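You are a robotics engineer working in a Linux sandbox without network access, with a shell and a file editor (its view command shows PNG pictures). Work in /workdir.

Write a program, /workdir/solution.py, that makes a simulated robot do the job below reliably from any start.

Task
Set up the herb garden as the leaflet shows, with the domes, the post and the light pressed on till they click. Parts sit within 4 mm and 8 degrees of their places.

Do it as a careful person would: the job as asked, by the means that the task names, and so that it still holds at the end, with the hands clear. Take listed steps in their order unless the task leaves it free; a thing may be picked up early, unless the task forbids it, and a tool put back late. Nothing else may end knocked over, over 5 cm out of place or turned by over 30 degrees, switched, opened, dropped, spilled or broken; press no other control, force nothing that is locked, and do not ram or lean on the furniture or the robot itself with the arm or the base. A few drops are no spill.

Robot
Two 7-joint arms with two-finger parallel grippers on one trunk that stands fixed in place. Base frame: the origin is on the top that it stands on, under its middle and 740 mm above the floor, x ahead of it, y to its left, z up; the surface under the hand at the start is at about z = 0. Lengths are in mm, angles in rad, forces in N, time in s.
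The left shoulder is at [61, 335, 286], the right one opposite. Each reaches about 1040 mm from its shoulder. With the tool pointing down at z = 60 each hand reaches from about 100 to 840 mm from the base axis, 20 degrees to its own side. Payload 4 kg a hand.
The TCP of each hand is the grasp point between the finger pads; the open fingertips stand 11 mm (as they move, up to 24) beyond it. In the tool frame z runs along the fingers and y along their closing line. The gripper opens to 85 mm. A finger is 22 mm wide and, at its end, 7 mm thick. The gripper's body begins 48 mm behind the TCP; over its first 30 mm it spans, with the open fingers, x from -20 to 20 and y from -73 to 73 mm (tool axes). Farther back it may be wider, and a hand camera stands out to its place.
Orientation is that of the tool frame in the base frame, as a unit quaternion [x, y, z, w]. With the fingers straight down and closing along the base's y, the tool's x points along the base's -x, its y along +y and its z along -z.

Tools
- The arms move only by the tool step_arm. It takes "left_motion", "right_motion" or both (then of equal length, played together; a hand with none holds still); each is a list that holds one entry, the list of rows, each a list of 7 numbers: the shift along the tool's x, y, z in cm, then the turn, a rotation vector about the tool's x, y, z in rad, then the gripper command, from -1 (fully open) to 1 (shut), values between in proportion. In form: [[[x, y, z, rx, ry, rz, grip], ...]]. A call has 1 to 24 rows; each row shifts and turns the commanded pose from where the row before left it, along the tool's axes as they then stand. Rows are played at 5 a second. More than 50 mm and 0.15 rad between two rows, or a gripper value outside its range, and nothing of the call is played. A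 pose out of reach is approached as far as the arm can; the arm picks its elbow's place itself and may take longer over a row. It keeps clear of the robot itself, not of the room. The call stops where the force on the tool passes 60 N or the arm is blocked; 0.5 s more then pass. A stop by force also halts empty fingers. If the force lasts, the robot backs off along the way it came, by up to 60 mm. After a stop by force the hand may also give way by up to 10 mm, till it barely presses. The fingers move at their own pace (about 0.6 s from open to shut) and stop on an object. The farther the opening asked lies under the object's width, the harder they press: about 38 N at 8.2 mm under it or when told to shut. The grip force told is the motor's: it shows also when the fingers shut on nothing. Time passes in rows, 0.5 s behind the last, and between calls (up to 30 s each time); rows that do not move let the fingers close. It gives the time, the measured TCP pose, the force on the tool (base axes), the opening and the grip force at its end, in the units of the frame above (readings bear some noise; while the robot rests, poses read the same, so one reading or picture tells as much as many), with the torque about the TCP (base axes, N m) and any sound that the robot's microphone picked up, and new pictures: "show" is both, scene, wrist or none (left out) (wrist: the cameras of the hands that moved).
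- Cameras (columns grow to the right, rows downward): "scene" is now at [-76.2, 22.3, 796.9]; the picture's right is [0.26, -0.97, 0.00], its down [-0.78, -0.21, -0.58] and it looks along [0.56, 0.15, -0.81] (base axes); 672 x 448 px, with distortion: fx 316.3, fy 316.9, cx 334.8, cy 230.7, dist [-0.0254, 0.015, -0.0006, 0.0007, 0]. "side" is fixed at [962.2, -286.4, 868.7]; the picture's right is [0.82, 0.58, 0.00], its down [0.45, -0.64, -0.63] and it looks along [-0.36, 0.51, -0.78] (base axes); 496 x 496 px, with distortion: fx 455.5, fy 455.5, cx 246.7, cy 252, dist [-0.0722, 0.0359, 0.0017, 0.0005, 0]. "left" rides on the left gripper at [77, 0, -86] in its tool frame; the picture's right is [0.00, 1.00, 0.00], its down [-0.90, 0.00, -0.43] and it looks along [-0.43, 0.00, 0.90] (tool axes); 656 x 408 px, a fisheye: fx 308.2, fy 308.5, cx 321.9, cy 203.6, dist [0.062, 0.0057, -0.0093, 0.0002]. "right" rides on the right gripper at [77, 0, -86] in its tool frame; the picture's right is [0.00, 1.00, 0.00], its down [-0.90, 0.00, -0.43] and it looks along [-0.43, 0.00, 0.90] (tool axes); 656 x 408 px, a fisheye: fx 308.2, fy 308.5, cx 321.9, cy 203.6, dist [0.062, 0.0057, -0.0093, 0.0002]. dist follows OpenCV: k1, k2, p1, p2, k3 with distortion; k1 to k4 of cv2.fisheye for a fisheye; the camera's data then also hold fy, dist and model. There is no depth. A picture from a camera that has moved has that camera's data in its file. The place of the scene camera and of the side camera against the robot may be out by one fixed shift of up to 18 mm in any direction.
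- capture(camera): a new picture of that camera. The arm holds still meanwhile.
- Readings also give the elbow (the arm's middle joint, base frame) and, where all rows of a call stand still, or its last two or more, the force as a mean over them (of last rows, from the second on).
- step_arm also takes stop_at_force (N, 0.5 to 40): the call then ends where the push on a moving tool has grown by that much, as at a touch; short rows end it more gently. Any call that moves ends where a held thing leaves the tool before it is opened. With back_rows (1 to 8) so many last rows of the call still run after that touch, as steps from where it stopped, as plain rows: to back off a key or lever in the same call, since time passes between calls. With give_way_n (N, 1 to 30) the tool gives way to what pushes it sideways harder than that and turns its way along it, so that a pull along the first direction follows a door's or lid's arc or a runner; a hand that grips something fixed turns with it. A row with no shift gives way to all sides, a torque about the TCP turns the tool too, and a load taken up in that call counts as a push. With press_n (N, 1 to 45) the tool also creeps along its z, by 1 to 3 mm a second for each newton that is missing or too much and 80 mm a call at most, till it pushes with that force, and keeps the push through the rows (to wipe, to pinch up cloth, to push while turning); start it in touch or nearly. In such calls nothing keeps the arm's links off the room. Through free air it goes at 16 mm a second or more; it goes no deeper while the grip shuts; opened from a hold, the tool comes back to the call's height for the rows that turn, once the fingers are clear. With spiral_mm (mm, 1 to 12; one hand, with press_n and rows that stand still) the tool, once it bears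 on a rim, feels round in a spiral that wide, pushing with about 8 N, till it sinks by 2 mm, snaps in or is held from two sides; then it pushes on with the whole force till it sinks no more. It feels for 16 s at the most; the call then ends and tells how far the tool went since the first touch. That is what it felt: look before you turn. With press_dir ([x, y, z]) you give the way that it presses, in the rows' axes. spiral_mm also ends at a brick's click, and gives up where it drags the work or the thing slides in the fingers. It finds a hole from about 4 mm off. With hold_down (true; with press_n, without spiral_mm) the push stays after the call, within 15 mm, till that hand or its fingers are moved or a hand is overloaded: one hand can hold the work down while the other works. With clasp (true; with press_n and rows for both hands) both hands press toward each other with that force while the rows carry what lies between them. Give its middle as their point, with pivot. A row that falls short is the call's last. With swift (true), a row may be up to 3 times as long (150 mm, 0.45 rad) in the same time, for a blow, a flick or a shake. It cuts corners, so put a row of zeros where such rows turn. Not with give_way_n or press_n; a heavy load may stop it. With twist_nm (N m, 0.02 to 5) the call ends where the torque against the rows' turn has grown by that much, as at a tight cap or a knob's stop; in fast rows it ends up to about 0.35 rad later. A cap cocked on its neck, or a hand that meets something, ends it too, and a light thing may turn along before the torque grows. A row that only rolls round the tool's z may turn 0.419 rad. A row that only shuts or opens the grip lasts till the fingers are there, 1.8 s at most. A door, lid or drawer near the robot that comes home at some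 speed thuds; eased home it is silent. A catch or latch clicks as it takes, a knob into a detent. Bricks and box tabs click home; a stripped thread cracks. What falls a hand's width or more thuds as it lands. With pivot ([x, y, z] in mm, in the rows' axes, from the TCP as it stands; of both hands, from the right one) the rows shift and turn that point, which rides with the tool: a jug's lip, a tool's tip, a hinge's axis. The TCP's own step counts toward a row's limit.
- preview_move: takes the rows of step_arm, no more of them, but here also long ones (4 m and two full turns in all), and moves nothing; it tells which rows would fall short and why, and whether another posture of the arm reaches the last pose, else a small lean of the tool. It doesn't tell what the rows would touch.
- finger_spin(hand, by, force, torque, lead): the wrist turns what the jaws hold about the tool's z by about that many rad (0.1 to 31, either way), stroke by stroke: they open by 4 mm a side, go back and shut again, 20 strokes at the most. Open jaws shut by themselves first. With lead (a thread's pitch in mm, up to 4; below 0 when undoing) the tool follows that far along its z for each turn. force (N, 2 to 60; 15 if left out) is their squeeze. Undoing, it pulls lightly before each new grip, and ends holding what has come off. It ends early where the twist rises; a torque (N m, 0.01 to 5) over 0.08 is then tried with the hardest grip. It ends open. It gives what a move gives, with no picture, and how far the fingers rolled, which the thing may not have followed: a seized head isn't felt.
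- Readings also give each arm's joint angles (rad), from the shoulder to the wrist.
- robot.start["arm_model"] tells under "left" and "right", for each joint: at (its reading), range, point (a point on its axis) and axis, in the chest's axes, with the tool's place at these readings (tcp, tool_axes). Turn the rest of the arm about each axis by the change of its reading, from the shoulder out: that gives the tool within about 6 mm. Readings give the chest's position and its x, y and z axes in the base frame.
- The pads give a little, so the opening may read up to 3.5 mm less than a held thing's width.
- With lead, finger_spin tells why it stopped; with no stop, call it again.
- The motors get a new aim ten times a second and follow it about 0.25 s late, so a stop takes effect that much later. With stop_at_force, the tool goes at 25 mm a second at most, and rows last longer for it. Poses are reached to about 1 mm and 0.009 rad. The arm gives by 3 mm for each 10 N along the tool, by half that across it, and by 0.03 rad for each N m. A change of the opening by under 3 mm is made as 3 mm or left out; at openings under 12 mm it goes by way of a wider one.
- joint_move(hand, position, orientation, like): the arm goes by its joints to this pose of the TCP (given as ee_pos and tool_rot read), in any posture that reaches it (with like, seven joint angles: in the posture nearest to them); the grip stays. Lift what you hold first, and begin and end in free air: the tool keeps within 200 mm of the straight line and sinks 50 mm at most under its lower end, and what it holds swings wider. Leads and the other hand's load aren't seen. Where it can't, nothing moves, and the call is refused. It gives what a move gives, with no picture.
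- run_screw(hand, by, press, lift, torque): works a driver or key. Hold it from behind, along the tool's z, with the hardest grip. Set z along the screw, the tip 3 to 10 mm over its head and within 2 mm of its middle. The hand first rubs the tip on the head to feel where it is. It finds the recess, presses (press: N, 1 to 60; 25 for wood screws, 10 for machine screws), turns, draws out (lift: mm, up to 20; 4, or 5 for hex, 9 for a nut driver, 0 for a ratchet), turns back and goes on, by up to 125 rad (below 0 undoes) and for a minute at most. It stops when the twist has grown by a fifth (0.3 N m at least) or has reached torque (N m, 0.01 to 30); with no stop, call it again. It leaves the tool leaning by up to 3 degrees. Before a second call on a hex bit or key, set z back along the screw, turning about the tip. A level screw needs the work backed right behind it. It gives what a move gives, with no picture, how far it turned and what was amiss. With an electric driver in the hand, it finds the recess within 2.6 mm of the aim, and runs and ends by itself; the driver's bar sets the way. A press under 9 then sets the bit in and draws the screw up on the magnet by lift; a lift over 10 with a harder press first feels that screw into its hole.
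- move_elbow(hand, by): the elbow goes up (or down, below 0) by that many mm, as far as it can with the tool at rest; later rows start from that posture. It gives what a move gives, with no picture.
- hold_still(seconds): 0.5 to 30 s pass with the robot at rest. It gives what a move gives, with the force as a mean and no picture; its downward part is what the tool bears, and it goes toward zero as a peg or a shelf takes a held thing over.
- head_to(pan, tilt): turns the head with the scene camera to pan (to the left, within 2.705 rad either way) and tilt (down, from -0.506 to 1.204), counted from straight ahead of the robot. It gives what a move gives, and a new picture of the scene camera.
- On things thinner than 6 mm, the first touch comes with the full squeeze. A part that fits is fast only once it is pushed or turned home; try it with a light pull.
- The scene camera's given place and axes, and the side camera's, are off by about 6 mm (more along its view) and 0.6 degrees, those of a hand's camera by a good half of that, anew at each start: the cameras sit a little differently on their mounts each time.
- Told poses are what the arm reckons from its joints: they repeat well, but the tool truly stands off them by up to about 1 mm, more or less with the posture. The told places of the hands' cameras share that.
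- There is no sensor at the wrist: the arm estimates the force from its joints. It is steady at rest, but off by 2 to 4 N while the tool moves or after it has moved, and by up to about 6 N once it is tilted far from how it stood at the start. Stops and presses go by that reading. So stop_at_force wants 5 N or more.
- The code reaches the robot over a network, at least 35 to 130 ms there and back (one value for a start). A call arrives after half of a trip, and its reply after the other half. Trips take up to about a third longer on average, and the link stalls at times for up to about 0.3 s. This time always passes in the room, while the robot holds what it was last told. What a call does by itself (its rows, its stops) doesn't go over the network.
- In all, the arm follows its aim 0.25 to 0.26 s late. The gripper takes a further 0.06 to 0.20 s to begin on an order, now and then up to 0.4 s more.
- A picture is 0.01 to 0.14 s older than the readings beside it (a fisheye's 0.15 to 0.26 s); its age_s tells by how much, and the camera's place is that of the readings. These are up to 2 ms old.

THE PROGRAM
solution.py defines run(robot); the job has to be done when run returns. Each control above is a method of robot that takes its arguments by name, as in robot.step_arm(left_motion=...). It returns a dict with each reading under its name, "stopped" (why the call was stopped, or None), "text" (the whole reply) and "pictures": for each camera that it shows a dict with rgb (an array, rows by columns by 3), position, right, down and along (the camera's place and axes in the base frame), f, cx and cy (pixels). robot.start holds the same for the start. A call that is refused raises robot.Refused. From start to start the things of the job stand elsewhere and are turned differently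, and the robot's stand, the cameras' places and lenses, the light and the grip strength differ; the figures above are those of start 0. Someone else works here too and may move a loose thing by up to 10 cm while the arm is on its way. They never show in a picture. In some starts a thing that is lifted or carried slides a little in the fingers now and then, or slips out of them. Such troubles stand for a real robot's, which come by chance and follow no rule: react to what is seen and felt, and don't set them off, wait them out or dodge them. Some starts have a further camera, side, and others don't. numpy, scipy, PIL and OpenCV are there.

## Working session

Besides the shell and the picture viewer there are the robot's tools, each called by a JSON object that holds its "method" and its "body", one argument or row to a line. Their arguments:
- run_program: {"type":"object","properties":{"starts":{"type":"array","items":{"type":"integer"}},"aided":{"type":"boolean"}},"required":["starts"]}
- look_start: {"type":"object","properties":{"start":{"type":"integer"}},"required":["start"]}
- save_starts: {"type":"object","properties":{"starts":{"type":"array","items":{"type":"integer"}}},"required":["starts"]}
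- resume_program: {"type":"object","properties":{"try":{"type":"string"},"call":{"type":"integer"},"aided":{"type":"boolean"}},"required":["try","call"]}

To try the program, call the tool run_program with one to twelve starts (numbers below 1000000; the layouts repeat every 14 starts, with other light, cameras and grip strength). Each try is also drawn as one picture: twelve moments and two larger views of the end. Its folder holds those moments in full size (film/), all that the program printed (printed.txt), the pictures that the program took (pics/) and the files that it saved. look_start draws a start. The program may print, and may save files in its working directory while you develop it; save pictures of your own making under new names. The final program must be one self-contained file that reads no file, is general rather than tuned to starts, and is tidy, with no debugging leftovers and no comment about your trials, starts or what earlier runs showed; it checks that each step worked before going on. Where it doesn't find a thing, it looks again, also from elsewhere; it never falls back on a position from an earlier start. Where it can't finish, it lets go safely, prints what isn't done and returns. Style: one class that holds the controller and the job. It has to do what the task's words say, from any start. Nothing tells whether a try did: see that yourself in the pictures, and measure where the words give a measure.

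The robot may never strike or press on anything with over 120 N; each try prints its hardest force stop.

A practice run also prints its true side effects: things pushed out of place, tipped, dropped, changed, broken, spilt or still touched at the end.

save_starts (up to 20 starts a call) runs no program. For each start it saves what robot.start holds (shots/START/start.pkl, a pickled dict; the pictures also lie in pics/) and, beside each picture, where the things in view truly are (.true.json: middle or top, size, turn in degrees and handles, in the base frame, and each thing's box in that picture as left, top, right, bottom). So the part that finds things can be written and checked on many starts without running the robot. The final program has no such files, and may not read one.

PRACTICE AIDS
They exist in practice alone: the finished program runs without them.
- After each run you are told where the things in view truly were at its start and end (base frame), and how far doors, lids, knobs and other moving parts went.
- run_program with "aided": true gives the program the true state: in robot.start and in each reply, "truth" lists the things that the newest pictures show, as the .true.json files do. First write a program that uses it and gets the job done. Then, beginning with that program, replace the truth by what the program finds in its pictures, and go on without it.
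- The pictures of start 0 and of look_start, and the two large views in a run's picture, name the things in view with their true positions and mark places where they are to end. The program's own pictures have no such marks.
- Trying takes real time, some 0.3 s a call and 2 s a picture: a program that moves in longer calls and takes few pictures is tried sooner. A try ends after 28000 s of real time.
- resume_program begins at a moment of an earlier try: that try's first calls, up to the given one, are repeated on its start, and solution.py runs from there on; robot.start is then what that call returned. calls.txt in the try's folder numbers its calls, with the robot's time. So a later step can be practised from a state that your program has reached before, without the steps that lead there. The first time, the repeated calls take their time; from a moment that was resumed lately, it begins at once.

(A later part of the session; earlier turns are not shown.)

```bash
cd /workdir; cat dev/src/b2_lens.py dev/src/b3_colour.py dev/src/c_arm.py
```

```text
# ---------------------------------------------------------------- pictures

def to_pixels(lens, local):
    """The fisheye's pixels for points in the camera's frame."""
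    off_axis = np.hypot(local[..., 0], local[..., 1])
    angle = np.minimum(np.arctan2(off_axis, local[..., 2]), 1.5)
    scale = angle * np.polyval(lens.curve, angle * angle) / np.maximum(off_axis, 1e-9)
    return lens.centre + lens.focal * scale[..., None] * local[..., :2]


def to_rays(lens, pixels):
    flat = (pixels - lens.centre) / lens.focal
    angle = bent = np.linalg.norm(flat, axis=-1, keepdims=True)
    for _ in range(6):
        angle = bent / np.polyval(lens.curve, angle * angle)
    return np.concatenate([unit(flat) * np.sin(angle), np.cos(angle)], -1)


def project(view, points):
    return to_pixels(view.lens, (points - view.camera[:3, 3]) @ view.camera[:3, :3])


def sample(image, pixels):
    """An image's values between its pixels; zero outside it."""
    flat = pixels.reshape(-1, 2).astype(np.float32)
    padded = np.zeros((len(flat) // 1024 + 1, 1024, 2), np.float32)
    padded.reshape(-1, 2)[:len(flat)] = flat
    values = cv2.remap(image, padded, None, cv2.INTER_LINEAR)
    return values.reshape(-1, *image.shape[2:])[:len(flat)].reshape(pixels.shape[:-1] + image.shape[2:])


def shadow(view, solids, pose, grow=0):
    """The pixels that solids cover."""
    mask = np.zeros(view.image.shape[:2], np.uint8)
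    for body in solids:
        points = apply(pose, np.vstack([body.corners, body.edges.points]))
        ahead = unit(points - view.camera[:3, 3]) @ view.camera[:3, 2] > 0.2
        if ahead.sum() > 2:
            cv2.fillConvexPoly(mask, cv2.convexHull(np.round(project(view, points[ahead])).astype(np.int32)), 1)
    return cv2.dilate(mask, np.ones((2 * grow + 1,) * 2, np.uint8)) if grow else mask


def blocked(eye, points, solids, pose):
    """Whether solids stand between the eye and the points."""
    back = inverse(pose)
    eye, points = apply(back, [eye])[0], apply(back, points)
    way = points - eye
    length = np.linalg.norm(way, axis=1)
    out = np.zeros(len(points), bool)
    for body in solids:
        middle = (body.low + body.high) / 2 - eye
        near = np.flatnonzero(np.linalg.norm(np.cross(way, middle), axis=1) / length
                              < np.linalg.norm(body.high - body.low) / 2)
        slope = way[near] @ body.normals.T
        with np.errstate(divide="ignore", invalid="ignore"):
            crossing = (body.offsets - 0.3 - body.normals @ eye) / slope
        enter = np.where(slope <= 0, crossing, 0).max(1, initial=0)
        leave = np.where(slope > 0, crossing, 1).min(1, initial=1)
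        out[near] |= (enter < leave) & (enter < 1 - 0.5 / length[near])
    return out


def ground(view, pixels, height):
    """Where the rays of pixels meet a level plane."""
    rays = to_rays(view.lens, pixels) @ view.camera[:3, :3].T
    return view.camera[:3, 3] + rays * ((height - view.camera[2, 3]) / np.minimum(rays[..., 2], -0.02))[..., None]


# Each colour's log red/green, log blue/green and log green, how the first two follow the third, and the spreads.
PALETTE = {"wood": ([0.115, -0.215, 4.7], [-0.08, 0.10], [0.035, 0.045, 0.45]),
           "green": ([-0.215, -0.19, 4.2], [0.0, 0.03], [0.04, 0.055, 0.5]),
           "brown": ([0.37, -0.27, 3.15], [0.0, -0.06], [0.10, 0.10, 0.45]),
           "blue": ([-0.17, 0.045, 4.85], [0.0, 0.0], [0.035, 0.04, 0.3]),
           "white": ([-0.02, 0.01, 4.6], [-0.06, 0.05], [0.035, 0.04, 0.55]),
           "black": ([0.03, 0.03, 2.6], [0.0, 0.0], [0.11, 0.11, 0.38])}


def colour_shares(image):
    """For each colour, how likely each pixel of a white-balanced picture has it."""
    red, green, blue = cv2.split(np.log(image + 6))
    shares = {}
    for name, (middle, slope, spread) in PALETTE.items():
        light = green - middle[2]
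        miss = (((red - green - middle[0] - slope[0] * light) / spread[0]) ** 2
                + ((blue - green - middle[1] - slope[1] * light) / spread[1]) ** 2 + (light / spread[2]) ** 2)
        shares[name] = (1 + miss / 8) ** -5
    total = sum(shares.values()) + 3e-4
    return {name: share / total for name, share in shares.items()}


MOUNT_SPREAD = (4, 4, 4, 0.5, 0.5, 0.5)
FLAT = (8, 8, 0.05, 0.03, 0.03, 6)
LOOSE = (8, 8, 4, 8, 8, 10)
IN_SEAT = (1.5, 1.5, 3, 2, 2, 2)
STEADY = (1.5, 1.5, 0.7, 0.05, 0.05, 0.3)
CELL = 5.0
GRID = np.stack(np.meshgrid(np.arange(70, 1180, CELL), np.arange(-140, 470, CELL), np.arange(0, 150, CELL),
                            indexing="ij"), -1).astype(np.float32)


def template(part, rest):
    """Pairs of points for a resting thing, one just inside it and one beside it, and the colour of the first."""
    coloured = [body for body in part.solids if body.colour]
    chance, corners = np.random.default_rng(0), apply(rest, np.vstack([body.corners for body in coloured]))
    inner = chance.uniform(corners.min(0), corners.max(0), (20000, 3))
    angle = chance.uniform(0, 2 * np.pi, len(inner))
    pairs = np.stack([inner, inner + (10 + part.radius / 20) * np.c_[np.cos(angle), np.sin(angle), 0 * angle]], 1)
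    depth = np.array([distance(body, apply(inverse(rest), inner), 20.0) for body in coloured])
    beside = np.min([distance(body, apply(inverse(rest), pairs[:, 1]), 20.0) for body in part.solids], 0)
    good = np.flatnonzero((depth.min(0) < -2) & (beside > 4) & (inner[:, 2] < 130))[:160]
    return pairs[good], np.array([list(PALETTE).index(body.colour) for body in coloured])[depth[:, good].argmin(0)]


class Setback(Exception):
    """A step didn't go as planned; the job looks again and goes on from what it finds."""


class Stuck(Exception):
    """The job can't go on."""


class HerbGarden:
    """The arm's controller, what the hand camera tells about the table, and the job."""

    def __init__(self, robot):
        self.robot = robot
        self.reply = robot.start
        self.opening = 85.0
        self.heard = ""
        self.things = [Record(kind=part, pose=None, last=None, in_hand=None, seated=part is TANK, clicked=False,
                              fell=False)
                       for part in [TANK, PARTS_BOARD, FAR_BOARD, DECK, POST, LIGHT, *3 * [BASKET, PLUG, DOME], LEAFLET]]
        self.tank = self.things[0]
        self.seats = self.list_seats()
        self.grip = None
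        self.aim = None
        self.failed_aims = []
        self.table = None
        self.light_in_reach = False
        self.garden_measured = True
        self.held = None
        self.taken_from = None
        self.misses = 0
        self.grip_lists = {}
        self.chance = np.random.default_rng(0)
        self.biases = []
        self.mount = np.eye(4)
        self.gain = np.ones(3)
        self.calibrated = False
        self.read_arm_model(robot.start)
        self.note_bias(robot.start["pictures"]["left"])
        self.home = self.tool()

    # ------------------------------------------------------------ kinematics

    def read_arm_model(self, start):
        model = start["arm_model"]["left"]
        chest = np.eye(4)
        chest[:3] = np.c_[np.transpose(start["chest axes"]), start["chest position"]]
        self.limits = np.array(model["range"], float).T
        self.joint_points = apply(chest, model["point"])
        self.joint_axes = unit(np.array(model["axis"]) @ chest[:3, :3].T)
        self.joint_readings = np.array(model["at"], float)
        self.model_tool = chest @ motion(model["tcp"], rotvec(np.transpose(model["tool_axes"])))
        tool, points, axes = self.forward(np.zeros((1, 7)))
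        self.shoulder, self.straight_tool = points[0, 1], tool[0, :3, :3]
        self.links = np.diff([points[0, 1, 2], points[0, 3, 2], points[0, 5, 2], tool[0, 2, 3]])
        self.senses = np.sign(axes[0, :, 1] + axes[0, :, 2])

    def forward(self, joints):
        """The tool's poses, and a point on each joint's axis with that axis, for rows of joint angles."""
        steps = motion(0.0, (joints - self.joint_readings)[..., None] * self.joint_axes)
        steps[..., :3, 3] = self.joint_points - np.einsum("njab,jb->nja", steps[..., :3, :3], self.joint_points)
        for joint in range(1, 7):
            steps[:, joint] = steps[:, joint - 1] @ steps[:, joint]
        points = np.einsum("njab,jb->nja", steps[..., :3, :3], self.joint_points) + steps[..., :3, 3]
        return steps[:, 6] @ self.model_tool, points, np.einsum("njab,jb->nja", steps[..., :3, :3], self.joint_axes)

    def elbow_up(self, tools):
        """Rough joint angles for tool poses, with the elbow straight above the line to the wrist."""
        upper, fore, hand = self.links
        way = tools[:, :3, 3] - hand * tools[:, :3, 2] - self.shoulder
        span = np.clip(np.linalg.norm(way, axis=1), 1.01 * abs(upper - fore), upper + fore - 1)
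        heading = np.arctan2(way[:, 1], way[:, 0])
        pitch = (np.arctan2(np.hypot(way[:, 0], way[:, 1]), way[:, 2])
                 - np.arccos((upper ** 2 + span ** 2 - fore ** 2) / (2 * upper * span)))
        bend = np.arccos((span ** 2 - upper ** 2 - fore ** 2) / (2 * upper * fore))
        forearm = (turn("z", np.degrees(heading)) @ turn("y", np.degrees(pitch + bend)))[:, :3, :3]
        wrist = np.swapaxes(forearm, 1, 2) @ tools[:, :3, :3] @ self.straight_tool.T
        sense = np.where(wrist[:, 0, 2] < -0.5 * np.abs(wrist[:, 1, 2]), -1.0, 1.0)
        return self.senses * np.c_[heading, pitch, 0 * pitch, bend,
                                   np.arctan2(sense * wrist[:, 1, 2], sense * wrist[:, 0, 2]),
                                   sense * np.arccos(np.clip(wrist[:, 2, 2], -1, 1)),
                                   np.arctan2(sense * wrist[:, 2, 1], -sense * wrist[:, 2, 0])]

    def solve(self, tools, joints=None, rounds=6, aiming=1.0):
        """Joint angles as near to the tool poses as the arm gets, and how far off they leave it.

        `aiming` tells how much the tool's orientation counts beside its place.
        """
        joints = self.elbow_up(tools) if joints is None else np.broadcast_to(joints, (len(tools), 7))
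        for attempt in range(rounds + 1):
            joints = np.clip(joints, self.limits[0] + 0.03, self.limits[1] - 0.03)
            reached, points, axes = self.forward(joints)
            error = np.c_[(tools - reached)[:, :3, 3] / 300, aiming * rotvec(tools @ inverse(reached))]
            if attempt == rounds:
                return joints, 300 * np.linalg.norm(error, axis=1)
            jacobian = np.concatenate([np.cross(axes, reached[:, None, :3, 3] - points) / 300, aiming * axes], 2)
            normal = np.swapaxes(jacobian, 1, 2) @ jacobian + 3e-3 * np.eye(6)
            step = (jacobian @ np.linalg.solve(normal, error[..., None]))[..., 0]
            joints = joints + step / np.maximum(1, np.abs(step).max(1, keepdims=True) / 0.3)

    def strain(self, joints, miss):
        """A cost for postures near a limit, a stretched arm or a straight wrist; infinite out of reach."""
        room = np.minimum(joints - self.limits[0], self.limits[1] - joints) - [0, 0, 0, 0, 0, 0, 0.15]
        cost = 40 * np.maximum(0.35 - room, 0).sum(1) + 20 * np.maximum(0.3 - np.abs(joints[:, 5]), 0)
        cost += 3 * np.maximum(np.abs(joints[:, 4]) - 1.2, 0)
        return np.where((miss < 1.5) & (room.min(1) > 0.06), cost, np.inf)

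    def distrust(self, tools):
        """A cost for tool poses like those at which something has gone wrong."""
        cost = np.zeros(len(tools))
        for aim in self.failed_aims:
            length, angle = apart(aim, tools)
            cost += 8 * (length < 80) * np.maximum(1 - angle / 40, 0)
        return cost

    # ------------------------------------------------------------ keeping clear

    def gaps(self, tools, points, things, limit=30.0):
        """For each tool pose, the least distance from points that ride on the tool to the things."""
        least = np.full(len(tools), limit)
        for thing in things:
            local = inverse(thing.pose) @ tools
            middle = apply(inverse(local), [thing.kind.middle])[:, 0]
            outside = np.maximum(np.maximum(points.min(0) - middle, middle - points.max(0)), 0)
            near = np.linalg.norm(outside, axis=1) < thing.kind.radius + limit
            if near.any():
                placed = apply(local[near], points).astype(np.float32)
                for body in thing.kind.solids:
                    least[near] = np.minimum(least[near], distance(body, placed, limit).min(1))
        return least

    def obstacles(self, *but):
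        things = [thing for thing in self.things if thing.pose is not None and thing is not self.held
                  and not any(thing is other for other in but)]
        return things + [Record(kind=TRUNK, pose=np.eye(4))]

    def hazards(self):
        """What the arm stays away from; while a thing is lost, that is anything low over the table."""
        lost = [thing for thing in self.things if thing.pose is None]
        return (self.obstacles() + [Record(kind=UNKNOWN, pose=np.eye(4))] * bool(lost)
                + [Record(kind=thing.kind, pose=thing.last) for thing in lost if thing.last is not None])

    def moving_points(self, opening):
        """Points that cover the hand and what it holds."""
        load = [apply(self.held.in_hand, self.held.kind.skin)] if self.held else []
        return np.vstack([hand_points(opening)] + load)

    def room(self, tools, points, things):
        """The least distance from points that ride on the tool to the things and the table."""
        height = (tools[:, 2, :3] @ points.T).min(1) + tools[:, 2, 3]
        return np.minimum(height, self.gaps(tools, points, things))

    def arm_room(self, joints, things):
        """The least distance from the forearm and the wrist to the things and the table."""
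        tools, points, _ = self.forward(joints)
        flange = apply(tools, [[0, 0, -190]])[:, 0]
        shares = np.linspace(0, 1, 6)[:, None, None]
        spine = np.concatenate([points[:, 3] + shares * (points[:, 5] - points[:, 3]),
                                points[:, 5] + shares[1::2] * (flange - points[:, 5])])
        least = np.minimum(spine[..., 2], 80.0)
        for thing in things:
            local = apply(inverse(thing.pose), spine.reshape(-1, 3)).reshape(spine.shape)
            for body in thing.kind.solids:
                least = np.minimum(least, distance(body, local, 80.0))
        return least.min(0) - 50

    # ------------------------------------------------------------ moving

    def reading(self, hand):
        return motion(self.reply[hand + "_ee_pos"], Rotation.from_quat(self.reply[hand + "_tool_rot"]).as_rotvec())

    def note_bias(self, picture):
        """The tool's readings stand off the camera's told places by a steady shift; each picture measures it."""
        self.biases.append(picture["position"] - apply(self.reading("left"), [CAMERA])[0])

    def tool(self, hand="left"):
        return shift(*np.mean(self.biases, 0)) @ self.reading(hand)

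    def joints(self):
        return np.array(self.reply["left_joint angles"], float)

    def width(self):
        return self.reply["left_gripper_width"]

    def force(self):
        return np.array(self.reply["left_contact_force"], float)

    def play(self, poses, hand="left", **options):
        """Plays one row to each pose in turn; returns why the arm stopped short, or None."""
        grip = float(np.clip(1 - 2 * self.opening / 85, -1, 1)) if hand == "left" else -1.0
        for first in range(0, len(poses), 22):
            chain = self.densified(np.concatenate([[self.tool(hand)], poses[first:first + 22]]))
            steps = inverse(chain[:-1]) @ chain[1:]
            rows = np.c_[steps[:, :3, 3] / 10, rotvec(steps), np.full(len(steps), grip)].tolist()
            for row in range(0, len(rows), 24):
                self.reply = self.robot.step_arm(**{hand + "_motion": [rows[row:row + 24]]}, **options)
                self.heard += "".join(line for line in self.reply["text"].splitlines() if line.startswith("heard"))
                if self.reply["stopped"]:
                    return self.reply["stopped"]
        return None

    @staticmethod
    def densified(chain):
        """The chain of poses with every step short enough for a row."""
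        length, angle = apart(chain[:-1], chain[1:])
        pieces = np.ceil(np.maximum(np.maximum(length / 49, angle / 8.4), 1e-6)).astype(int)
        return np.concatenate([chain[:1]] + [between(a, b, np.arange(1, n + 1) / n)
                                             for a, b, n in zip(chain[:-1], chain[1:], pieces)])

    def line(self, goal, step=25.0, hand="left", **options):
        start = self.tool(hand)
        length, angle = apart(start, goal)
        count = max(1, int(np.ceil(max(length / step, angle / 5))))
        return self.play(between(start, goal, np.arange(1, count + 1) / count), hand, **options)

    def settle(self, goal, point=(0.0, 0.0, 0.0), tolerance=0.6):
        """Goes the last little way to a pose, then makes up for what a point on the tool falls short by."""
        self.expect_free(self.line(goal, 12.0, **({"stop_at_force": 10} if self.held is None else {})))
        for _ in range(3):
            miss = (apply(goal, [point]) - apply(self.tool(), [point]))[0]
            if np.linalg.norm(miss) < tolerance:
                return
            self.expect_free(self.line(shift(*miss) @ self.tool()))
        if np.linalg.norm(miss) > 3:
            raise Setback("the arm doesn't get to its pose")

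    def set_jaws(self, opening):
        self.opening = opening
        self.play([self.tool()] * 2)

    @staticmethod
    def expect_free(stopped):
        if stopped:
            raise Setback(stopped)

    def route(self, goal, goal_joints):
        """Tool poses that lead to the goal over everything on the table, as low as leaves good room."""
        start, start_joints = self.tool(), self.joints()
        points, things = self.moving_points(max(self.opening, self.width())), self.hazards()
        share = np.linspace(0, 1, 41)[:, None]
        progress = np.clip((share - 0.1) / 0.8, 0, 1)
        seeds = start_joints + progress * (goal_joints - start_joints)
        swung = self.forward(seeds)[0]
        level = swung.copy()
        level[:, :3, 3] = start[:3, 3] + progress * (goal - start)[:3, 3]
        at_ends = np.minimum(self.room(np.array([start, goal]), points, things),
                             self.arm_room(np.array([start_joints, goal_joints]), things)) - 0.5
        from_ends = np.minimum(share, 1 - share)[:, 0]
        wanted = np.minimum(np.where(share[:, 0] < 0.5, *at_ends) + 80 * from_ends, 22)
        best = None
        for rise in (0, 20, 45, 80, 130, 200, 280):
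            for base, aiming in ((level, 1.0), (swung, 1.0), (level, 0.0), (swung, 0.0)):
                height = max(start[2, 3], goal[2, 3]) + rise - base[:, 2, 3] if rise else 0 * from_ends
                ramp = np.sin(np.pi / 2 * np.minimum(from_ends / 0.25, 1))
                joints, _ = self.solve(shift(z=height * ramp) @ base, seeds, 8, aiming)
                tools = self.forward(joints)[0]
                lack = np.maximum(wanted - np.minimum(self.room(tools, points, things),
                                                      self.arm_room(joints, things)), 0).max()
                if np.abs(np.diff(joints, axis=0)).max() < 0.45 and (best is None or lack < best[0] - 1):
                    best = lack, joints, tools
            if best and best[0] < 1:
                break
        if best is None or best[0] > 12:
            raise Setback("no clear way for the arm")
        _, joints, tools = best
        tools[0], tools[-1] = start, goal
        length, angle = apart(tools[:-1], tools[1:])
        pace = np.max([length / 40, angle / 7, np.abs(np.diff(joints, axis=0)).max(1) / 0.11], 0) + 1e-6
        clock = np.r_[0, np.cumsum(pace * np.interp(from_ends[1:], [0, 0.12], [2.0, 1.0]))]
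        count = int(np.ceil(clock[-1]))
        index = np.minimum(np.interp(np.arange(1, count + 1) / count * clock[-1], clock, np.arange(41)), 40 - 1e-9)
        return np.array([between(tools[int(i)], tools[int(i) + 1], [i % 1])[0] for i in index])

    def travel(self, goal):
        self.aim = goal
        joints, miss = self.solve(goal[None])
        if miss[0] > 3:
            raise Setback("a pose is out of reach")
        self.expect_free(self.play(self.route(goal, joints[0])))
        length, angle = apart(self.tool(), goal)
        if length > 15 or angle > 4:
            raise Setback("the arm fell short of its pose")

    def park_right_hand(self):
        start = self.tool("right")
        self.line(shift(z=430 - start[2, 3]) @ start, 40.0, "right")
        self.line(shift(*(np.array([450, -260, 430]) - start[:3, 3])) @ start, 45.0, "right")
```

```bash
cd /workdir; cat dev/src/d1_look.py dev/src/d2_fit.py
```

```text
    # ------------------------------------------------------------ taking pictures

    def look(self):
        self.reply = self.robot.hold_still(seconds=0.5)
        if self.held:
            self.held.pose = self.tool() @ self.held.in_hand
        picture = self.robot.capture(camera="left")["pictures"]["left"]
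        self.note_bias(picture)
        return self.make_view(picture, self.tool(), self.width())

    def look_from(self, tools):
        """Views from those of the tool poses that the arm gets to."""
        views = []
        for tool in tools:
            try:
                self.travel(tool)
            except Setback:
                self.rise()
            views.append(self.look())
            if self.held:
                views[-1].clear *= shadow(views[-1], self.held.kind.solids, self.held.pose, 5) == 0
        return views

    def vantages(self, point, count, away=170.0):
        """Tool poses from which the camera sees a point from sides as different as can be."""
        heading, tilt = (grid.ravel() for grid in np.meshgrid(np.arange(0, 360, 30), [-15, 0, 20, 40, 55]))
        tools = np.concatenate([pointing(*point, heading, tilt) @ shift(z=-back) for back in (away, away + 70)])
        joints, miss = self.solve(tools)
        things, eyes = self.hazards(), apply(tools, [CAMERA])[:, 0]
        cost = (self.strain(joints, miss) + np.linalg.norm(eyes - point, axis=1) / 30 + np.tile(tilt, 2) / 15
                + 8 * np.maximum(joints[:, 0] - 0.9, 0))
        room = np.min([self.room(shift(z=up) @ tools, self.moving_points(85.0), things) for up in (0, 40, 80, 120)], 0)
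        cost[(room < 20) | (self.arm_room(joints, things) < 15)] = np.inf
        for thing in self.obstacles():
            if min(distance(body, apply(inverse(thing.pose), [point]), 15.0)[0] for body in thing.kind.solids) > 10:
                cost += 15 * np.array([blocked(eye, [point], thing.kind.solids, thing.pose)[0] for eye in eyes])
        ways, chosen, at = unit(eyes - point), [], self.joints()
        while len(chosen) < count and np.isfinite(cost).any():
            chosen.append(np.argmin(cost + 1.5 * np.abs(joints - at).max(1)))
            cost = cost + 25 * np.exp((ways @ ways[chosen[-1]] - 1) / 0.15)
            at = joints[chosen[-1]]
        return tools[chosen]

    def make_view(self, picture, tool, width):
        told = motion(picture["position"], rotvec(np.c_[picture["right"], picture["down"], picture["along"]]))
        lens = Record(centre=np.array([picture["cx"], picture["cy"]]), focal=np.array([picture["f"], picture["fy"]]),
                      curve=np.r_[picture["dist"][::-1], 1.0])
        view = Record(told=told, lens=lens, tool=tool, width=width,
                      plain=cv2.GaussianBlur(picture["rgb"].astype(np.float32), (0, 0), 0.6))
        self.develop(view)
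        return view

    def develop(self, view):
        """Balances a view's colours, and marks the pixels that neither the fingers nor the lens's rim hide."""
        view.camera = view.told @ self.mount
        view.image = view.plain * self.gain.astype(np.float32)
        view.shares = colour_shares(view.image)
        rows, columns = view.image.shape[:2]
        across, down = np.meshgrid(np.arange(columns), np.arange(rows))
        aside = np.abs(across - view.lens.centre[0])
        inside = (np.hypot(aside, down - view.lens.centre[1]) < 0.525 * columns) & ((down < 0.9 * rows) | (aside < 35))
        fingers = shadow(view, finger_solids(view.width), view.tool, 3 if self.calibrated else 12)
        view.clear = (inside & (fingers == 0)).astype(np.float32)

    def balance(self, views):
        """Sets the colour gains by the table's wood."""
        floor = np.stack(np.meshgrid(np.arange(150, 1000, 10), np.arange(-20, 380, 10), 0), -1).reshape(-1, 3)
        colours = np.vstack([sample(view.plain, pixels)[sample(view.clear, pixels) > 0.99]
                             for view in views for pixels in [project(view, floor)]]) + 1
        tints = np.log(colours[:, ::2] / colours[:, 1:2])
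        tint = np.array([0.22, -0.3])
        for reach in (0.2, 0.15, 0.1, 0.08, 0.08, 0.08):
            wood = (np.linalg.norm(tints - tint, axis=1) < reach) & (colours[:, 1] > np.median(colours[:, 1]) * 0.7)
            tint = np.median(tints[wood], 0)
        self.gain = np.exp([0.12 - tint[0], 0, -0.23 - tint[1]]) * 110 / np.median(colours[wood, 1])

    # ------------------------------------------------------------ fitting models to pictures

    def in_sight(self, view, thing, points):
        """Which of a thing's points the view shows."""
        eye = view.camera[:3, 3]
        seen = sample(view.clear, project(view, points)) > 0.99
        for other in [thing] + [other for other in self.things if other is not thing and other.pose is not None]:
            way, middle = points[seen] - eye, apply(other.pose, [other.kind.middle])[0] - eye
            if len(way) and np.linalg.norm(np.cross(unit(way), middle), axis=1).min() < other.kind.radius:
                seen[seen] = ~blocked(eye, points[seen], other.kind.solids, other.pose)
        return seen

    def match_edges(self, view, thing, reach):
        """Looks across each visible edge of the model, `reach` mm either way, for the picture's edge."""
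        edges, eye = thing.kind.edges, view.camera[:3, 3]
        way = edges.points - apply(inverse(thing.pose), [eye])[0]
        first, second = (edges.first * way).sum(1) < 0, (edges.second * way).sum(1) < 0
        index = np.flatnonzero((first != second) | (first & edges.sharp))
        index = index[self.in_sight(view, thing, apply(thing.pose, edges.points[index]))]
        if len(index) < 4:
            return None
        points, axes = apply(thing.pose, edges.points[index]), thing.pose[:3, :3].T
        pixels = project(view, points)
        slopes = np.stack([project(view, points + 0.1 * step) - pixels for step in np.eye(3)], -1) / 0.1
        along = np.einsum("nab,nb->na", slopes, edges.along[index] @ axes)
        across = unit(along[:, ::-1] * [1, -1])
        pull = np.einsum("na,nab->nb", across, slopes)
        outward = np.where((pull * ((edges.first + edges.second)[index] @ axes)).sum(1) < 0, -1.0, 1.0)[:, None]
        across, pull = across * outward, pull * outward
        span = np.maximum(reach * np.linalg.norm(pull, axis=1), 2.0)[:, None]
        steps = np.arange(-np.ceil(span.max()) - 3, np.ceil(span.max()) + 3.1, 0.5)
        line = pixels[:, None] + steps[:, None] * across[:, None]
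        band = line[:, :, None] + np.array([-0.3, 0, 0.3])[:, None] * along[:, None, None]
        change = np.linalg.norm(gaussian_filter1d(np.sqrt(sample(view.image, band).mean(2)), 1.6, 1, order=1), axis=2)
        leaving = np.zeros_like(change)
        for colour in set(edges.colour[index]) - {""}:
            chosen = edges.colour[index] == colour
            share = sample(view.shares[colour], line[chosen])
            leaving[chosen] = np.maximum(-10 * gaussian_filter1d(share, 4.0, 1, order=1), 0)
        strength = change / (change + 0.15) * (0.4 + leaving) * (sample(view.clear, line) > 0.99)
        peaks = (change >= np.roll(change, 1, 1)) & (change > np.roll(change, -1, 1)) & (np.abs(steps) <= span)
        merit = peaks * strength * np.exp(-(steps / span) ** 2)
        row, best = np.arange(len(index)), np.clip(merit.argmax(1), 1, len(steps) - 2)
        before, at, after = (change[row, best + step] for step in (-1, 0, 1))
        offset = steps[best] + 0.25 * np.clip((before - after) / np.minimum(before - 2 * at + after, -1e-6), -1, 1)
        return Record(index=index, points=points, pull=pull, offset=offset, span=span[:, 0],
                      strength=(peaks * strength)[row, best], outline=(first != second)[index],
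                      length=np.minimum(np.linalg.norm(along, axis=1), 8.0) / 8)

    def fit(self, things, views, spreads, reaches, frames=None, mount=False):
        """Moves the things, and with `mount` the camera on the hand, till their edges meet those in the views.

        `spreads` tell how far each thing is expected to shift (mm) and turn (degrees) along the axes of its frame.
        Things that share a single spread move as one body.
        """
        frames = frames or [shift(*apply(thing.pose, [thing.kind.middle])[0]) for thing in things]
        numbers = np.minimum(np.arange(len(things)), len(spreads) - 1)
        starts = [thing.pose for thing in things]
        scale = np.r_[1.0, 1.0, 1.0, np.radians([1, 1, 1])]
        prior = np.diag(1 / (np.vstack([spreads, MOUNT_SPREAD]) * scale).ravel() ** 2)
        state = np.zeros((len(spreads) + 1, 6))
        mounted = self.mount
        for reach in reaches:
            slopes, offsets, weights, widths = [np.empty((0, state.size))], [[]], [[]], [[]]
            for number, thing in zip(numbers, things):
                for view in views:
                    found = self.match_edges(view, thing, reach)
                    if found:
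                        block = np.zeros((len(found.index),) + state.shape)
                        for column, frame, sign in [(number, frames[number], 1)] + [(-1, view.camera, -1)] * mount:
                            pull = sign * found.pull @ frame[:3, :3]
                            block[:, column] = np.c_[pull, np.cross(apply(inverse(frame), found.points), pull)]
                        slopes.append(block.reshape(len(block), -1))
                        offsets.append(found.offset)
                        weights.append(found.strength * found.length)
                        widths.append(found.span)
            slopes, offsets, weights, widths = map(np.concatenate, (slopes, offsets, weights, widths))
            step = np.zeros(state.size)
            for share in (1.0, 0.6, 0.4, 0.3, 0.3):
                width = np.maximum(share * widths, 0.7)
                weighted = slopes.T * weights / (1 + ((offsets - slopes @ step) / width) ** 2) ** 2 / (0.6 + width) ** 2
                step = np.linalg.solve(weighted @ slopes + prior, weighted @ offsets - prior @ state.ravel())
            state += step.reshape(state.shape)
            moves = motion(state[:, :3], state[:, 3:])
            for number, thing, start in zip(numbers, things, starts):
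                thing.pose = frames[number] @ moves[number] @ inverse(frames[number]) @ start
            if mount:
                self.mount = mounted @ moves[-1]
                for view in views:
                    view.camera = view.told @ self.mount

    def agreement(self, things, views):
        """From 0 to 1, how well the views bear out the things' outlines and colours, and how much they show."""
        met = shown = 0.0
        for thing, view in product(things, views):
            found = self.match_edges(view, thing, 2.5)
            if found:
                weight = found.length * np.where(found.outline, 1.0, 0.45)
                close = np.exp(-(found.offset / found.span) ** 2)
                met += (weight * close * np.minimum(found.strength / 0.6, 1)).sum()
                shown += weight.sum()
        return met / (shown + 1), shown
```

```bash
cd /workdir; cat dev/src/d3_find.py
```

```text
    # ------------------------------------------------------------ finding things

    def of_kind(self, *parts):
        return [thing for part in parts for thing in self.things if thing.kind is part]

    def hulls(self, views):
        """For each cell of the grid and each colour, how well the views agree that the cell has that colour."""
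        cells = GRID.reshape(-1, 3)
        total = np.zeros((len(cells), len(PALETTE) + 1), np.float32)
        for view in views:
            pixels = project(view, cells)
            seen = np.flatnonzero(sample(view.clear, pixels) > 0.99)
            if self.tank.pose is not None:
                behind = seen[sample(shadow(view, TANK.solids, self.tank.pose), pixels[seen]) > 0]
                hidden = blocked(view.camera[:3, 3], cells[behind], TANK.solids, self.tank.pose)
                seen = np.setdiff1d(seen, behind[hidden], True)
            total[seen] += sample(np.dstack([*view.shares.values(), view.clear]), pixels[seen])
        for thing in self.obstacles():
            for body in thing.kind.solids if hasattr(thing.kind, "grips") else ():
                total[distance(body, apply(inverse(thing.pose), cells), 1.0) < 0] = 0
        return (total[:, :-1] / np.maximum(total[:, -1:], 2)).reshape(GRID.shape[:3] + (-1,))

    @staticmethod
    def guesses(part, hulls, rests, floors):
        """Resting poses in which a kind of thing fills its colours' hulls, with their scores, the best first."""
        def values(spots, cells, colours):
            x, y, z = (np.clip(spots[:, axis, None] + cells[:, axis], 0, GRID.shape[axis] - 1) for axis in range(3))
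            return hulls[x, y, z, colours] ** 3

        stride = 1 + int(part.radius / 100)
        spots = np.argwhere(np.ones(GRID.shape[:2] + (1,), bool)[::stride, ::stride]) * stride
        out = []
        for rest in rests:
            pairs, colours = template(part, rest)
            headings = np.arange(0, 360, 360 if part.round and abs(rest[2, 2]) > 0.99 else min(10, 900 // part.radius))
            for pose in np.concatenate([shift(z=floor) @ turn("z", headings) for floor in floors]):
                inner, outer = np.round(apply(pose, pairs) / CELL).astype(int).swapaxes(0, 1)
                near = spots[values(spots, inner[:10], colours[:10]).mean(1) > 0.15]
                for count, least in ((30, 0.08), (len(pairs), 0.12)):
                    score = (values(near, inner[:count], colours[:count])
                             - values(near, outer[:count], colours[:count])).mean(1)
                    near, score = near[score > least], score[score > least]
                out += [(score[i], shift(*GRID[tuple(near[i])]) @ pose @ rest, rest) for i in np.argsort(-score)[:60]]
        return sorted(out, key=lambda guess: -guess[0])

    def find(self, part, views, hulls, floors=(0,), within=(-np.inf, np.inf)):
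        """Looks for the missing things of a kind between two values of x; those that it finds get their poses."""
        missing = [thing for thing in self.of_kind(part) if thing.pose is None]
        others = [thing for thing in self.obstacles() if "board" not in thing.kind.name + part.name]
        searches = [(part.rests, floors, 0.0)] * bool(missing)
        searches += [(part.tumbles, range(0, 101, 10), 0.04)] * any(thing.fell for thing in missing)
        found = []
        for rests, heights, doubt in searches:
            tried = []
            for score, pose, rest in self.guesses(part, hulls, rests, heights):
                middle, reach = apply(pose, [part.middle])[0], min(0.7 * part.radius, 60)
                if (any(np.linalg.norm(middle - at) < reach and way is rest and axis @ pose[:3, 2] > 0.88
                        for at, way, axis in tried) or not within[0] < middle[0] < within[1]
                        or not self.on_table(middle, 0) or self.overlaps(part, pose, others)):
                    continue
                tried.append((middle, rest, pose[:3, 2]))
                for twin in part.twins:
                    guess = Record(kind=part, pose=pose @ twin)
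                    self.fit([guess], views, [LOOSE if hasattr(part, "grips") else FLAT],
                             (25, 16) * (part is LEAFLET) + (10, 6, 3, 2))
                    agreement, shown = self.agreement([guess], views)
                    if agreement - doubt > 0.52 and shown > 20:
                        found.append((agreement - doubt + 0.1 * score, guess.pose))
                if len(tried) >= (8 + 10 * len(missing) if part.round else 3) + 15 * bool(doubt):
                    break
        for _, pose in sorted(found, key=lambda option: -option[0]):
            if missing and not self.overlaps(part, pose, others):
                others.append(missing.pop(0))
                others[-1].pose = pose
                self.level(others[-1], views)

    def level(self, thing, views):
        """Stands a thing that is all but upright truly so, and gives a round one a level x axis."""
        if thing.kind.round:
            axis = thing.pose[:3, 2]
            thing.pose = (shift(*thing.pose[:3, 3]) @ turn("z", np.degrees(np.arctan2(axis[0], -axis[1])))
                          @ turn("x", lean(thing.pose)))
        floors = np.array([0, BOARD_TOP, DECK_TOP])
        floor = floors[np.abs(floors - thing.pose[2, 3]).argmin()]
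        if thing.kind is DOME and lean(thing.pose) < 45 and thing.pose[2, 3] < 20:
            self.rest_dome(thing, views)
        elif lean(thing.pose) < (4 if thing.kind.round else 1) and abs(thing.pose[2, 3] - floor) < 2.5:
            thing.pose = shift(*thing.pose[:2, 3], floor) @ turn("z", heading_of(thing.pose))
            self.fit([thing], views, [FLAT], (3, 2))

    def rest_dome(self, dome, views):
        """A dome's outline hardly tells its tilt, so it is tried both flat and leaning on a board's edge."""
        around = apply(turn("z", np.arange(0, 360, 2.0)), [[24, 0, 0]])[:, 0]
        start, options = dome.pose, []
        for tilts, bonus in (([0], 0.02), (np.arange(8, 28), 0)):
            dome.pose = start
            heading, tilt = (grid.ravel() for grid in np.meshgrid(np.arange(0, 360, 10), tilts))
            for _ in range(3):
                x, y, _ = apply(dome.pose, [DOME.middle])[0]
                poses = shift(x, y) @ turn("z", heading) @ turn("x", tilt) @ shift(*-DOME.middle)
                rim = apply(poses, around)
                height = (np.nan_to_num(self.bare_height(rim)) - rim[..., 2]).max(1)
                dome.pose = shift(z=height.min()) @ poses[height.argmin()]
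                self.fit([dome], views, [(3, 3, 0.05, 0.03, 0.03, 0.03)], (4, 2))
            if not options or height.min() < options[0][2] + 1:
                options.append((self.agreement([dome], views)[0] + bonus, dome.pose, height.min()))
        dome.pose = max(options, key=lambda option: option[0])[1]

    @staticmethod
    def overlaps(part, pose, things):
        """Whether a thing at a pose would lie partly within one of the things."""
        core = apply(pose, part.middle + 0.7 * (part.skin - part.middle))
        return any((distance(body, apply(inverse(thing.pose), core), 1.0) < 0).mean() > 0.1
                   for thing in things for body in thing.kind.solids)

    def on_table(self, points, margin):
        return (points[..., :2] @ self.table[:, :2].T + self.table[:, 2]).max(-1) < -margin

    def bare_height(self, points):
        """The height of the table or board under points; not a number off the table."""
        height = np.where(self.on_table(points, 25), 0.0, np.nan)
        for board in self.of_kind(PARTS_BOARD, FAR_BOARD):
            if board.pose is not None:
                local = apply(inverse(board.pose), points * [1, 1, 0] + [0, 0, 5])
                height[distance(board.kind.solids[0], local, 1.0) < 0] = BOARD_TOP
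        return height

    def calibrate(self, views):
        """Finds the colour cast, the table's outline and how the camera truly sits on the hand."""
        self.balance(views)
        for view in views:
            self.develop(view)
        hulls = self.hulls(views)
        top = cv2.erode((hulls[:, :, 0, :2].sum(2) > 0.6).astype(np.uint8), np.ones((3, 3), np.uint8))
        _, labels, sizes, _ = cv2.connectedComponentsWithStats(top)
        cells = np.isin(labels, 1 + np.flatnonzero(sizes[1:, cv2.CC_STAT_AREA] > 300))
        self.table = ConvexHull(GRID[:, :, 0, :2][cells]).equations - [0, 0, 1.5 * CELL]
        marks = [Record(kind=part, pose=pose) for part in (TANK, DECK) for pose in
                 [pose for _, pose, _ in self.guesses(part, hulls, part.rests, (0,))[:40]
                  if not self.overlaps(part, pose, self.obstacles())][:1]]
        self.fit(marks, views, [(8, 8, 10 * (mark.kind is DECK) + 0.05, 0.03, 0.03, 6) for mark in marks],
                 (14, 10, 7, 4, 2.5, 2), mount=True)
        self.calibrated = True
        for view in views:
            self.develop(view)

    def find_missing(self, views):
        self.find_in_place(self.garden(), views)
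        if self.tank.pose is None:
            self.find_garden(views)
        if self.tank.pose is not None:
            self.find_in_seats(views)
            for thing in self.things:
                self.find_in_place([thing], views)
            hulls, middle = self.hulls(views), self.tank.pose[0, 3]
            self.find(LEAFLET, views, hulls)
            on_garden = DECK_TOP if self.seats[0].thing else DECK_TOP - 6
            for part in (DECK, LIGHT, PLUG, DOME, BASKET, POST):
                self.find(part, views, hulls, (0, BOARD_TOP, on_garden))
            self.find(PARTS_BOARD, views, hulls, (0,), (-np.inf, middle))
            self.find(FAR_BOARD, views, hulls, (0,), (middle, np.inf))
        return all(thing.pose is not None for thing in self.things)

    def find_in_place(self, things, views):
        """Looks whether missing things, as one body, are still about where they were last seen."""
        first = things[0]
        if first.pose is None and first.last is not None and not first.fell:
            for thing in things:
                thing.pose = thing.last
            loose = not first.seated and hasattr(first.kind, "grips")
            if not self.follow(things, views, LOOSE if loose else FLAT, 0.6):
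                for thing in things:
                    thing.pose = None
            elif loose:
                self.level(first, views)

    def find_garden(self, views):
        """Finds the tank, by the deck once that is on it, and with it all that has been fitted."""
        deck = self.seats[0].thing
        if deck is None:
            return self.find(TANK, views, self.hulls(views))
        self.find(DECK, views, self.hulls(views), (deck.last[2, 3],))
        if deck.pose is None:
            return
        options = []
        for twin in (0, 180):
            move = shift(*deck.pose[:2, 3], 0) @ turn("z", heading_of(deck.pose) + twin - heading_of(deck.last)) @ shift(
                *-deck.last[:2, 3], 0)
            guess = Record(kind=TANK, pose=move @ self.tank.last)
            options.append((self.agreement([guess], views)[0] + 0.05 * move[0, 0], move))
        for thing in self.garden():
            thing.pose = max(options, key=lambda option: option[0])[1] @ thing.last
        self.follow(self.garden(), views)

    def find_in_seats(self, views):
        """Looks for missing parts in the free seats."""
        for seat in self.seats:
            thing = next((thing for thing in self.of_kind(seat.kind) if thing.pose is None), None)
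            if thing and seat.thing is None and seat.carrier.thing:
                thing.pose = self.seat_poses(seat)[0]
                if self.follow([thing], views, LOOSE if seat.kind is DOME else IN_SEAT, 0.62):
                    self.take_seat(thing)
                else:
                    thing.pose = None

    def survey(self):
        """Looks over the table, calibrates the camera and finds everything."""
        views = self.look_from([pointing(*place) for place in SURVEY])
        self.calibrate(views)
        if not self.find_missing(views):
            self.search(views)
        self.fit(self.things, views, [FLAT if lean(thing.pose) < 0.5 else LOOSE for thing in self.things],
                 (3, 2, 2), mount=True)
        for thing in self.things:
            self.level(thing, views)

    def search(self, views=()):
        """Looks for what is missing: around where it was last, then over the whole table, then from elsewhere."""
        views = list(views)
        places = [apply(thing.last, [thing.kind.middle])[0] for thing in self.things
                  if thing.pose is None and thing.last is not None]
        rounds = [lambda: self.vantages(np.r_[places[0][:2], 40], 4, 200.0)] * bool(places)
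        rounds += [lambda: [pointing(*place) for place in SURVEY]] * (not views)
        rounds += [lambda x=x: np.concatenate([self.vantages(np.array([x, y, 20.0]), 3) for y in (60, 340)])
                   for x in (230, 450, 700, 950)]
        for number, tools in enumerate(rounds):
            for thing in self.things if number == 2 else ():
                thing.fell |= hasattr(thing.kind, "grips") and not thing.seated
            views += self.look_from(tools())
            if self.find_missing(views):
                return
        raise Stuck("not found: " + ", ".join(thing.kind.name for thing in self.things if thing.pose is None))

    # ------------------------------------------------------------ keeping track

    def garden(self):
        return [thing for thing in self.things if thing.seated]

    def lose(self, thing, fell=False):
        """Notes that a thing has to be looked for; after a fall it may lie in any way."""
        thing.fell = fell
        for other in self.garden() if thing.seated else [thing]:
            if other.pose is not None:
                other.last, other.pose = other.pose, None

    def follow(self, things, views, spread=FLAT, least=0.5):
        """Fits things, as one body, to new views; returns whether they are there, or None if too little shows."""
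        before = [thing.pose for thing in things]
        if self.agreement(things, views)[1] < 5 * len(things) ** 0.8 + 15 * (self.tank in things):
            return None
        self.fit(things, views, [spread], (np.clip(2 * spread[0], 4, 10), 4, 2.5, 2))
        there = bool(self.agreement(things, views)[0] > least)
        for thing, pose in zip(things, before) if not there else ():
            thing.pose = pose
        return there

    def measure_garden(self):
        """Looks at the tank and all that is on it from several sides."""
        views = self.look_from(self.vantages(apply(self.tank.pose, [[0, 20, DECK_TOP]])[0], 3))
        if not self.follow(self.garden(), views):
            self.lose(self.tank)
            raise Setback("the tank has been moved")
        return views

    def check(self, view, *but, least=0.35):
        """Makes sure that what a view shows is where it was; returns how the garden stands off its place in it.

        That small offset is the error of the arm's posture there, so it holds for what the hand does next.
        """
        garden = self.garden()
        before = [thing.pose for thing in garden]
        gone = [self.tank] if self.follow(garden, [view], STEADY, least) is False else []
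        offset = self.tank.pose @ inverse(before[0])
        for thing, pose in zip(garden, before):
            thing.pose = pose
        for thing in self.obstacles(*but, *garden)[:-1]:
            agreement, shown = self.agreement([thing], [view])
            if agreement < 0.3 and shown > max(12, thing.kind.radius / 3):
                pose = thing.pose
                gone += [thing] * (not self.follow([thing], [view], STEADY, 0.45))
                thing.pose = pose
        for thing in gone:
            self.lose(thing)
        if gone:
            raise Setback("moved: " + ", ".join(thing.kind.name for thing in gone))
        if apart(before[0], offset @ before[0])[0] > 4.5:
            self.garden_measured = False
            raise Setback("the tank has shifted")
        return offset

    def fit_in_hand(self, view):
        """Measures how the held thing sits between the fingers. It may have slid, a post rolled, a dome given way."""
        thing, best = self.held, None
        rolls = [0] + both_ways(7, 14) * (thing.kind is POST and self.grip.width > 20)
        squash = np.diag([1, min((view.width - 0.8) / self.grip.width, 1) if thing.kind is DOME else 1, 1, 1])
        for roll, (spread, reaches, penalty) in product(rolls, (
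                ((1.5, 0.4, 1.0, 1.5, 2, 1.5), (5, 3, 2, 1.5), 0),
                ((6, 0.6, 6, 3, 12, 3), (14, 10, 7, 4, 2.5, 1.5), 0.1 if thing.kind.round else 0.06))):
            start = thing.in_hand @ turn("z", roll)
            thing.pose = view.tool @ squash @ start
            self.fit([thing], [view], [spread], reaches, [view.tool])
            agreement = self.agreement([thing], [view])[0] - penalty
            if best is None or agreement > best[0]:
                best = agreement, thing.pose @ inverse(squash @ start) @ start
        thing.pose = best[1]
        thing.in_hand = inverse(view.tool) @ thing.pose
        return best[0]
```

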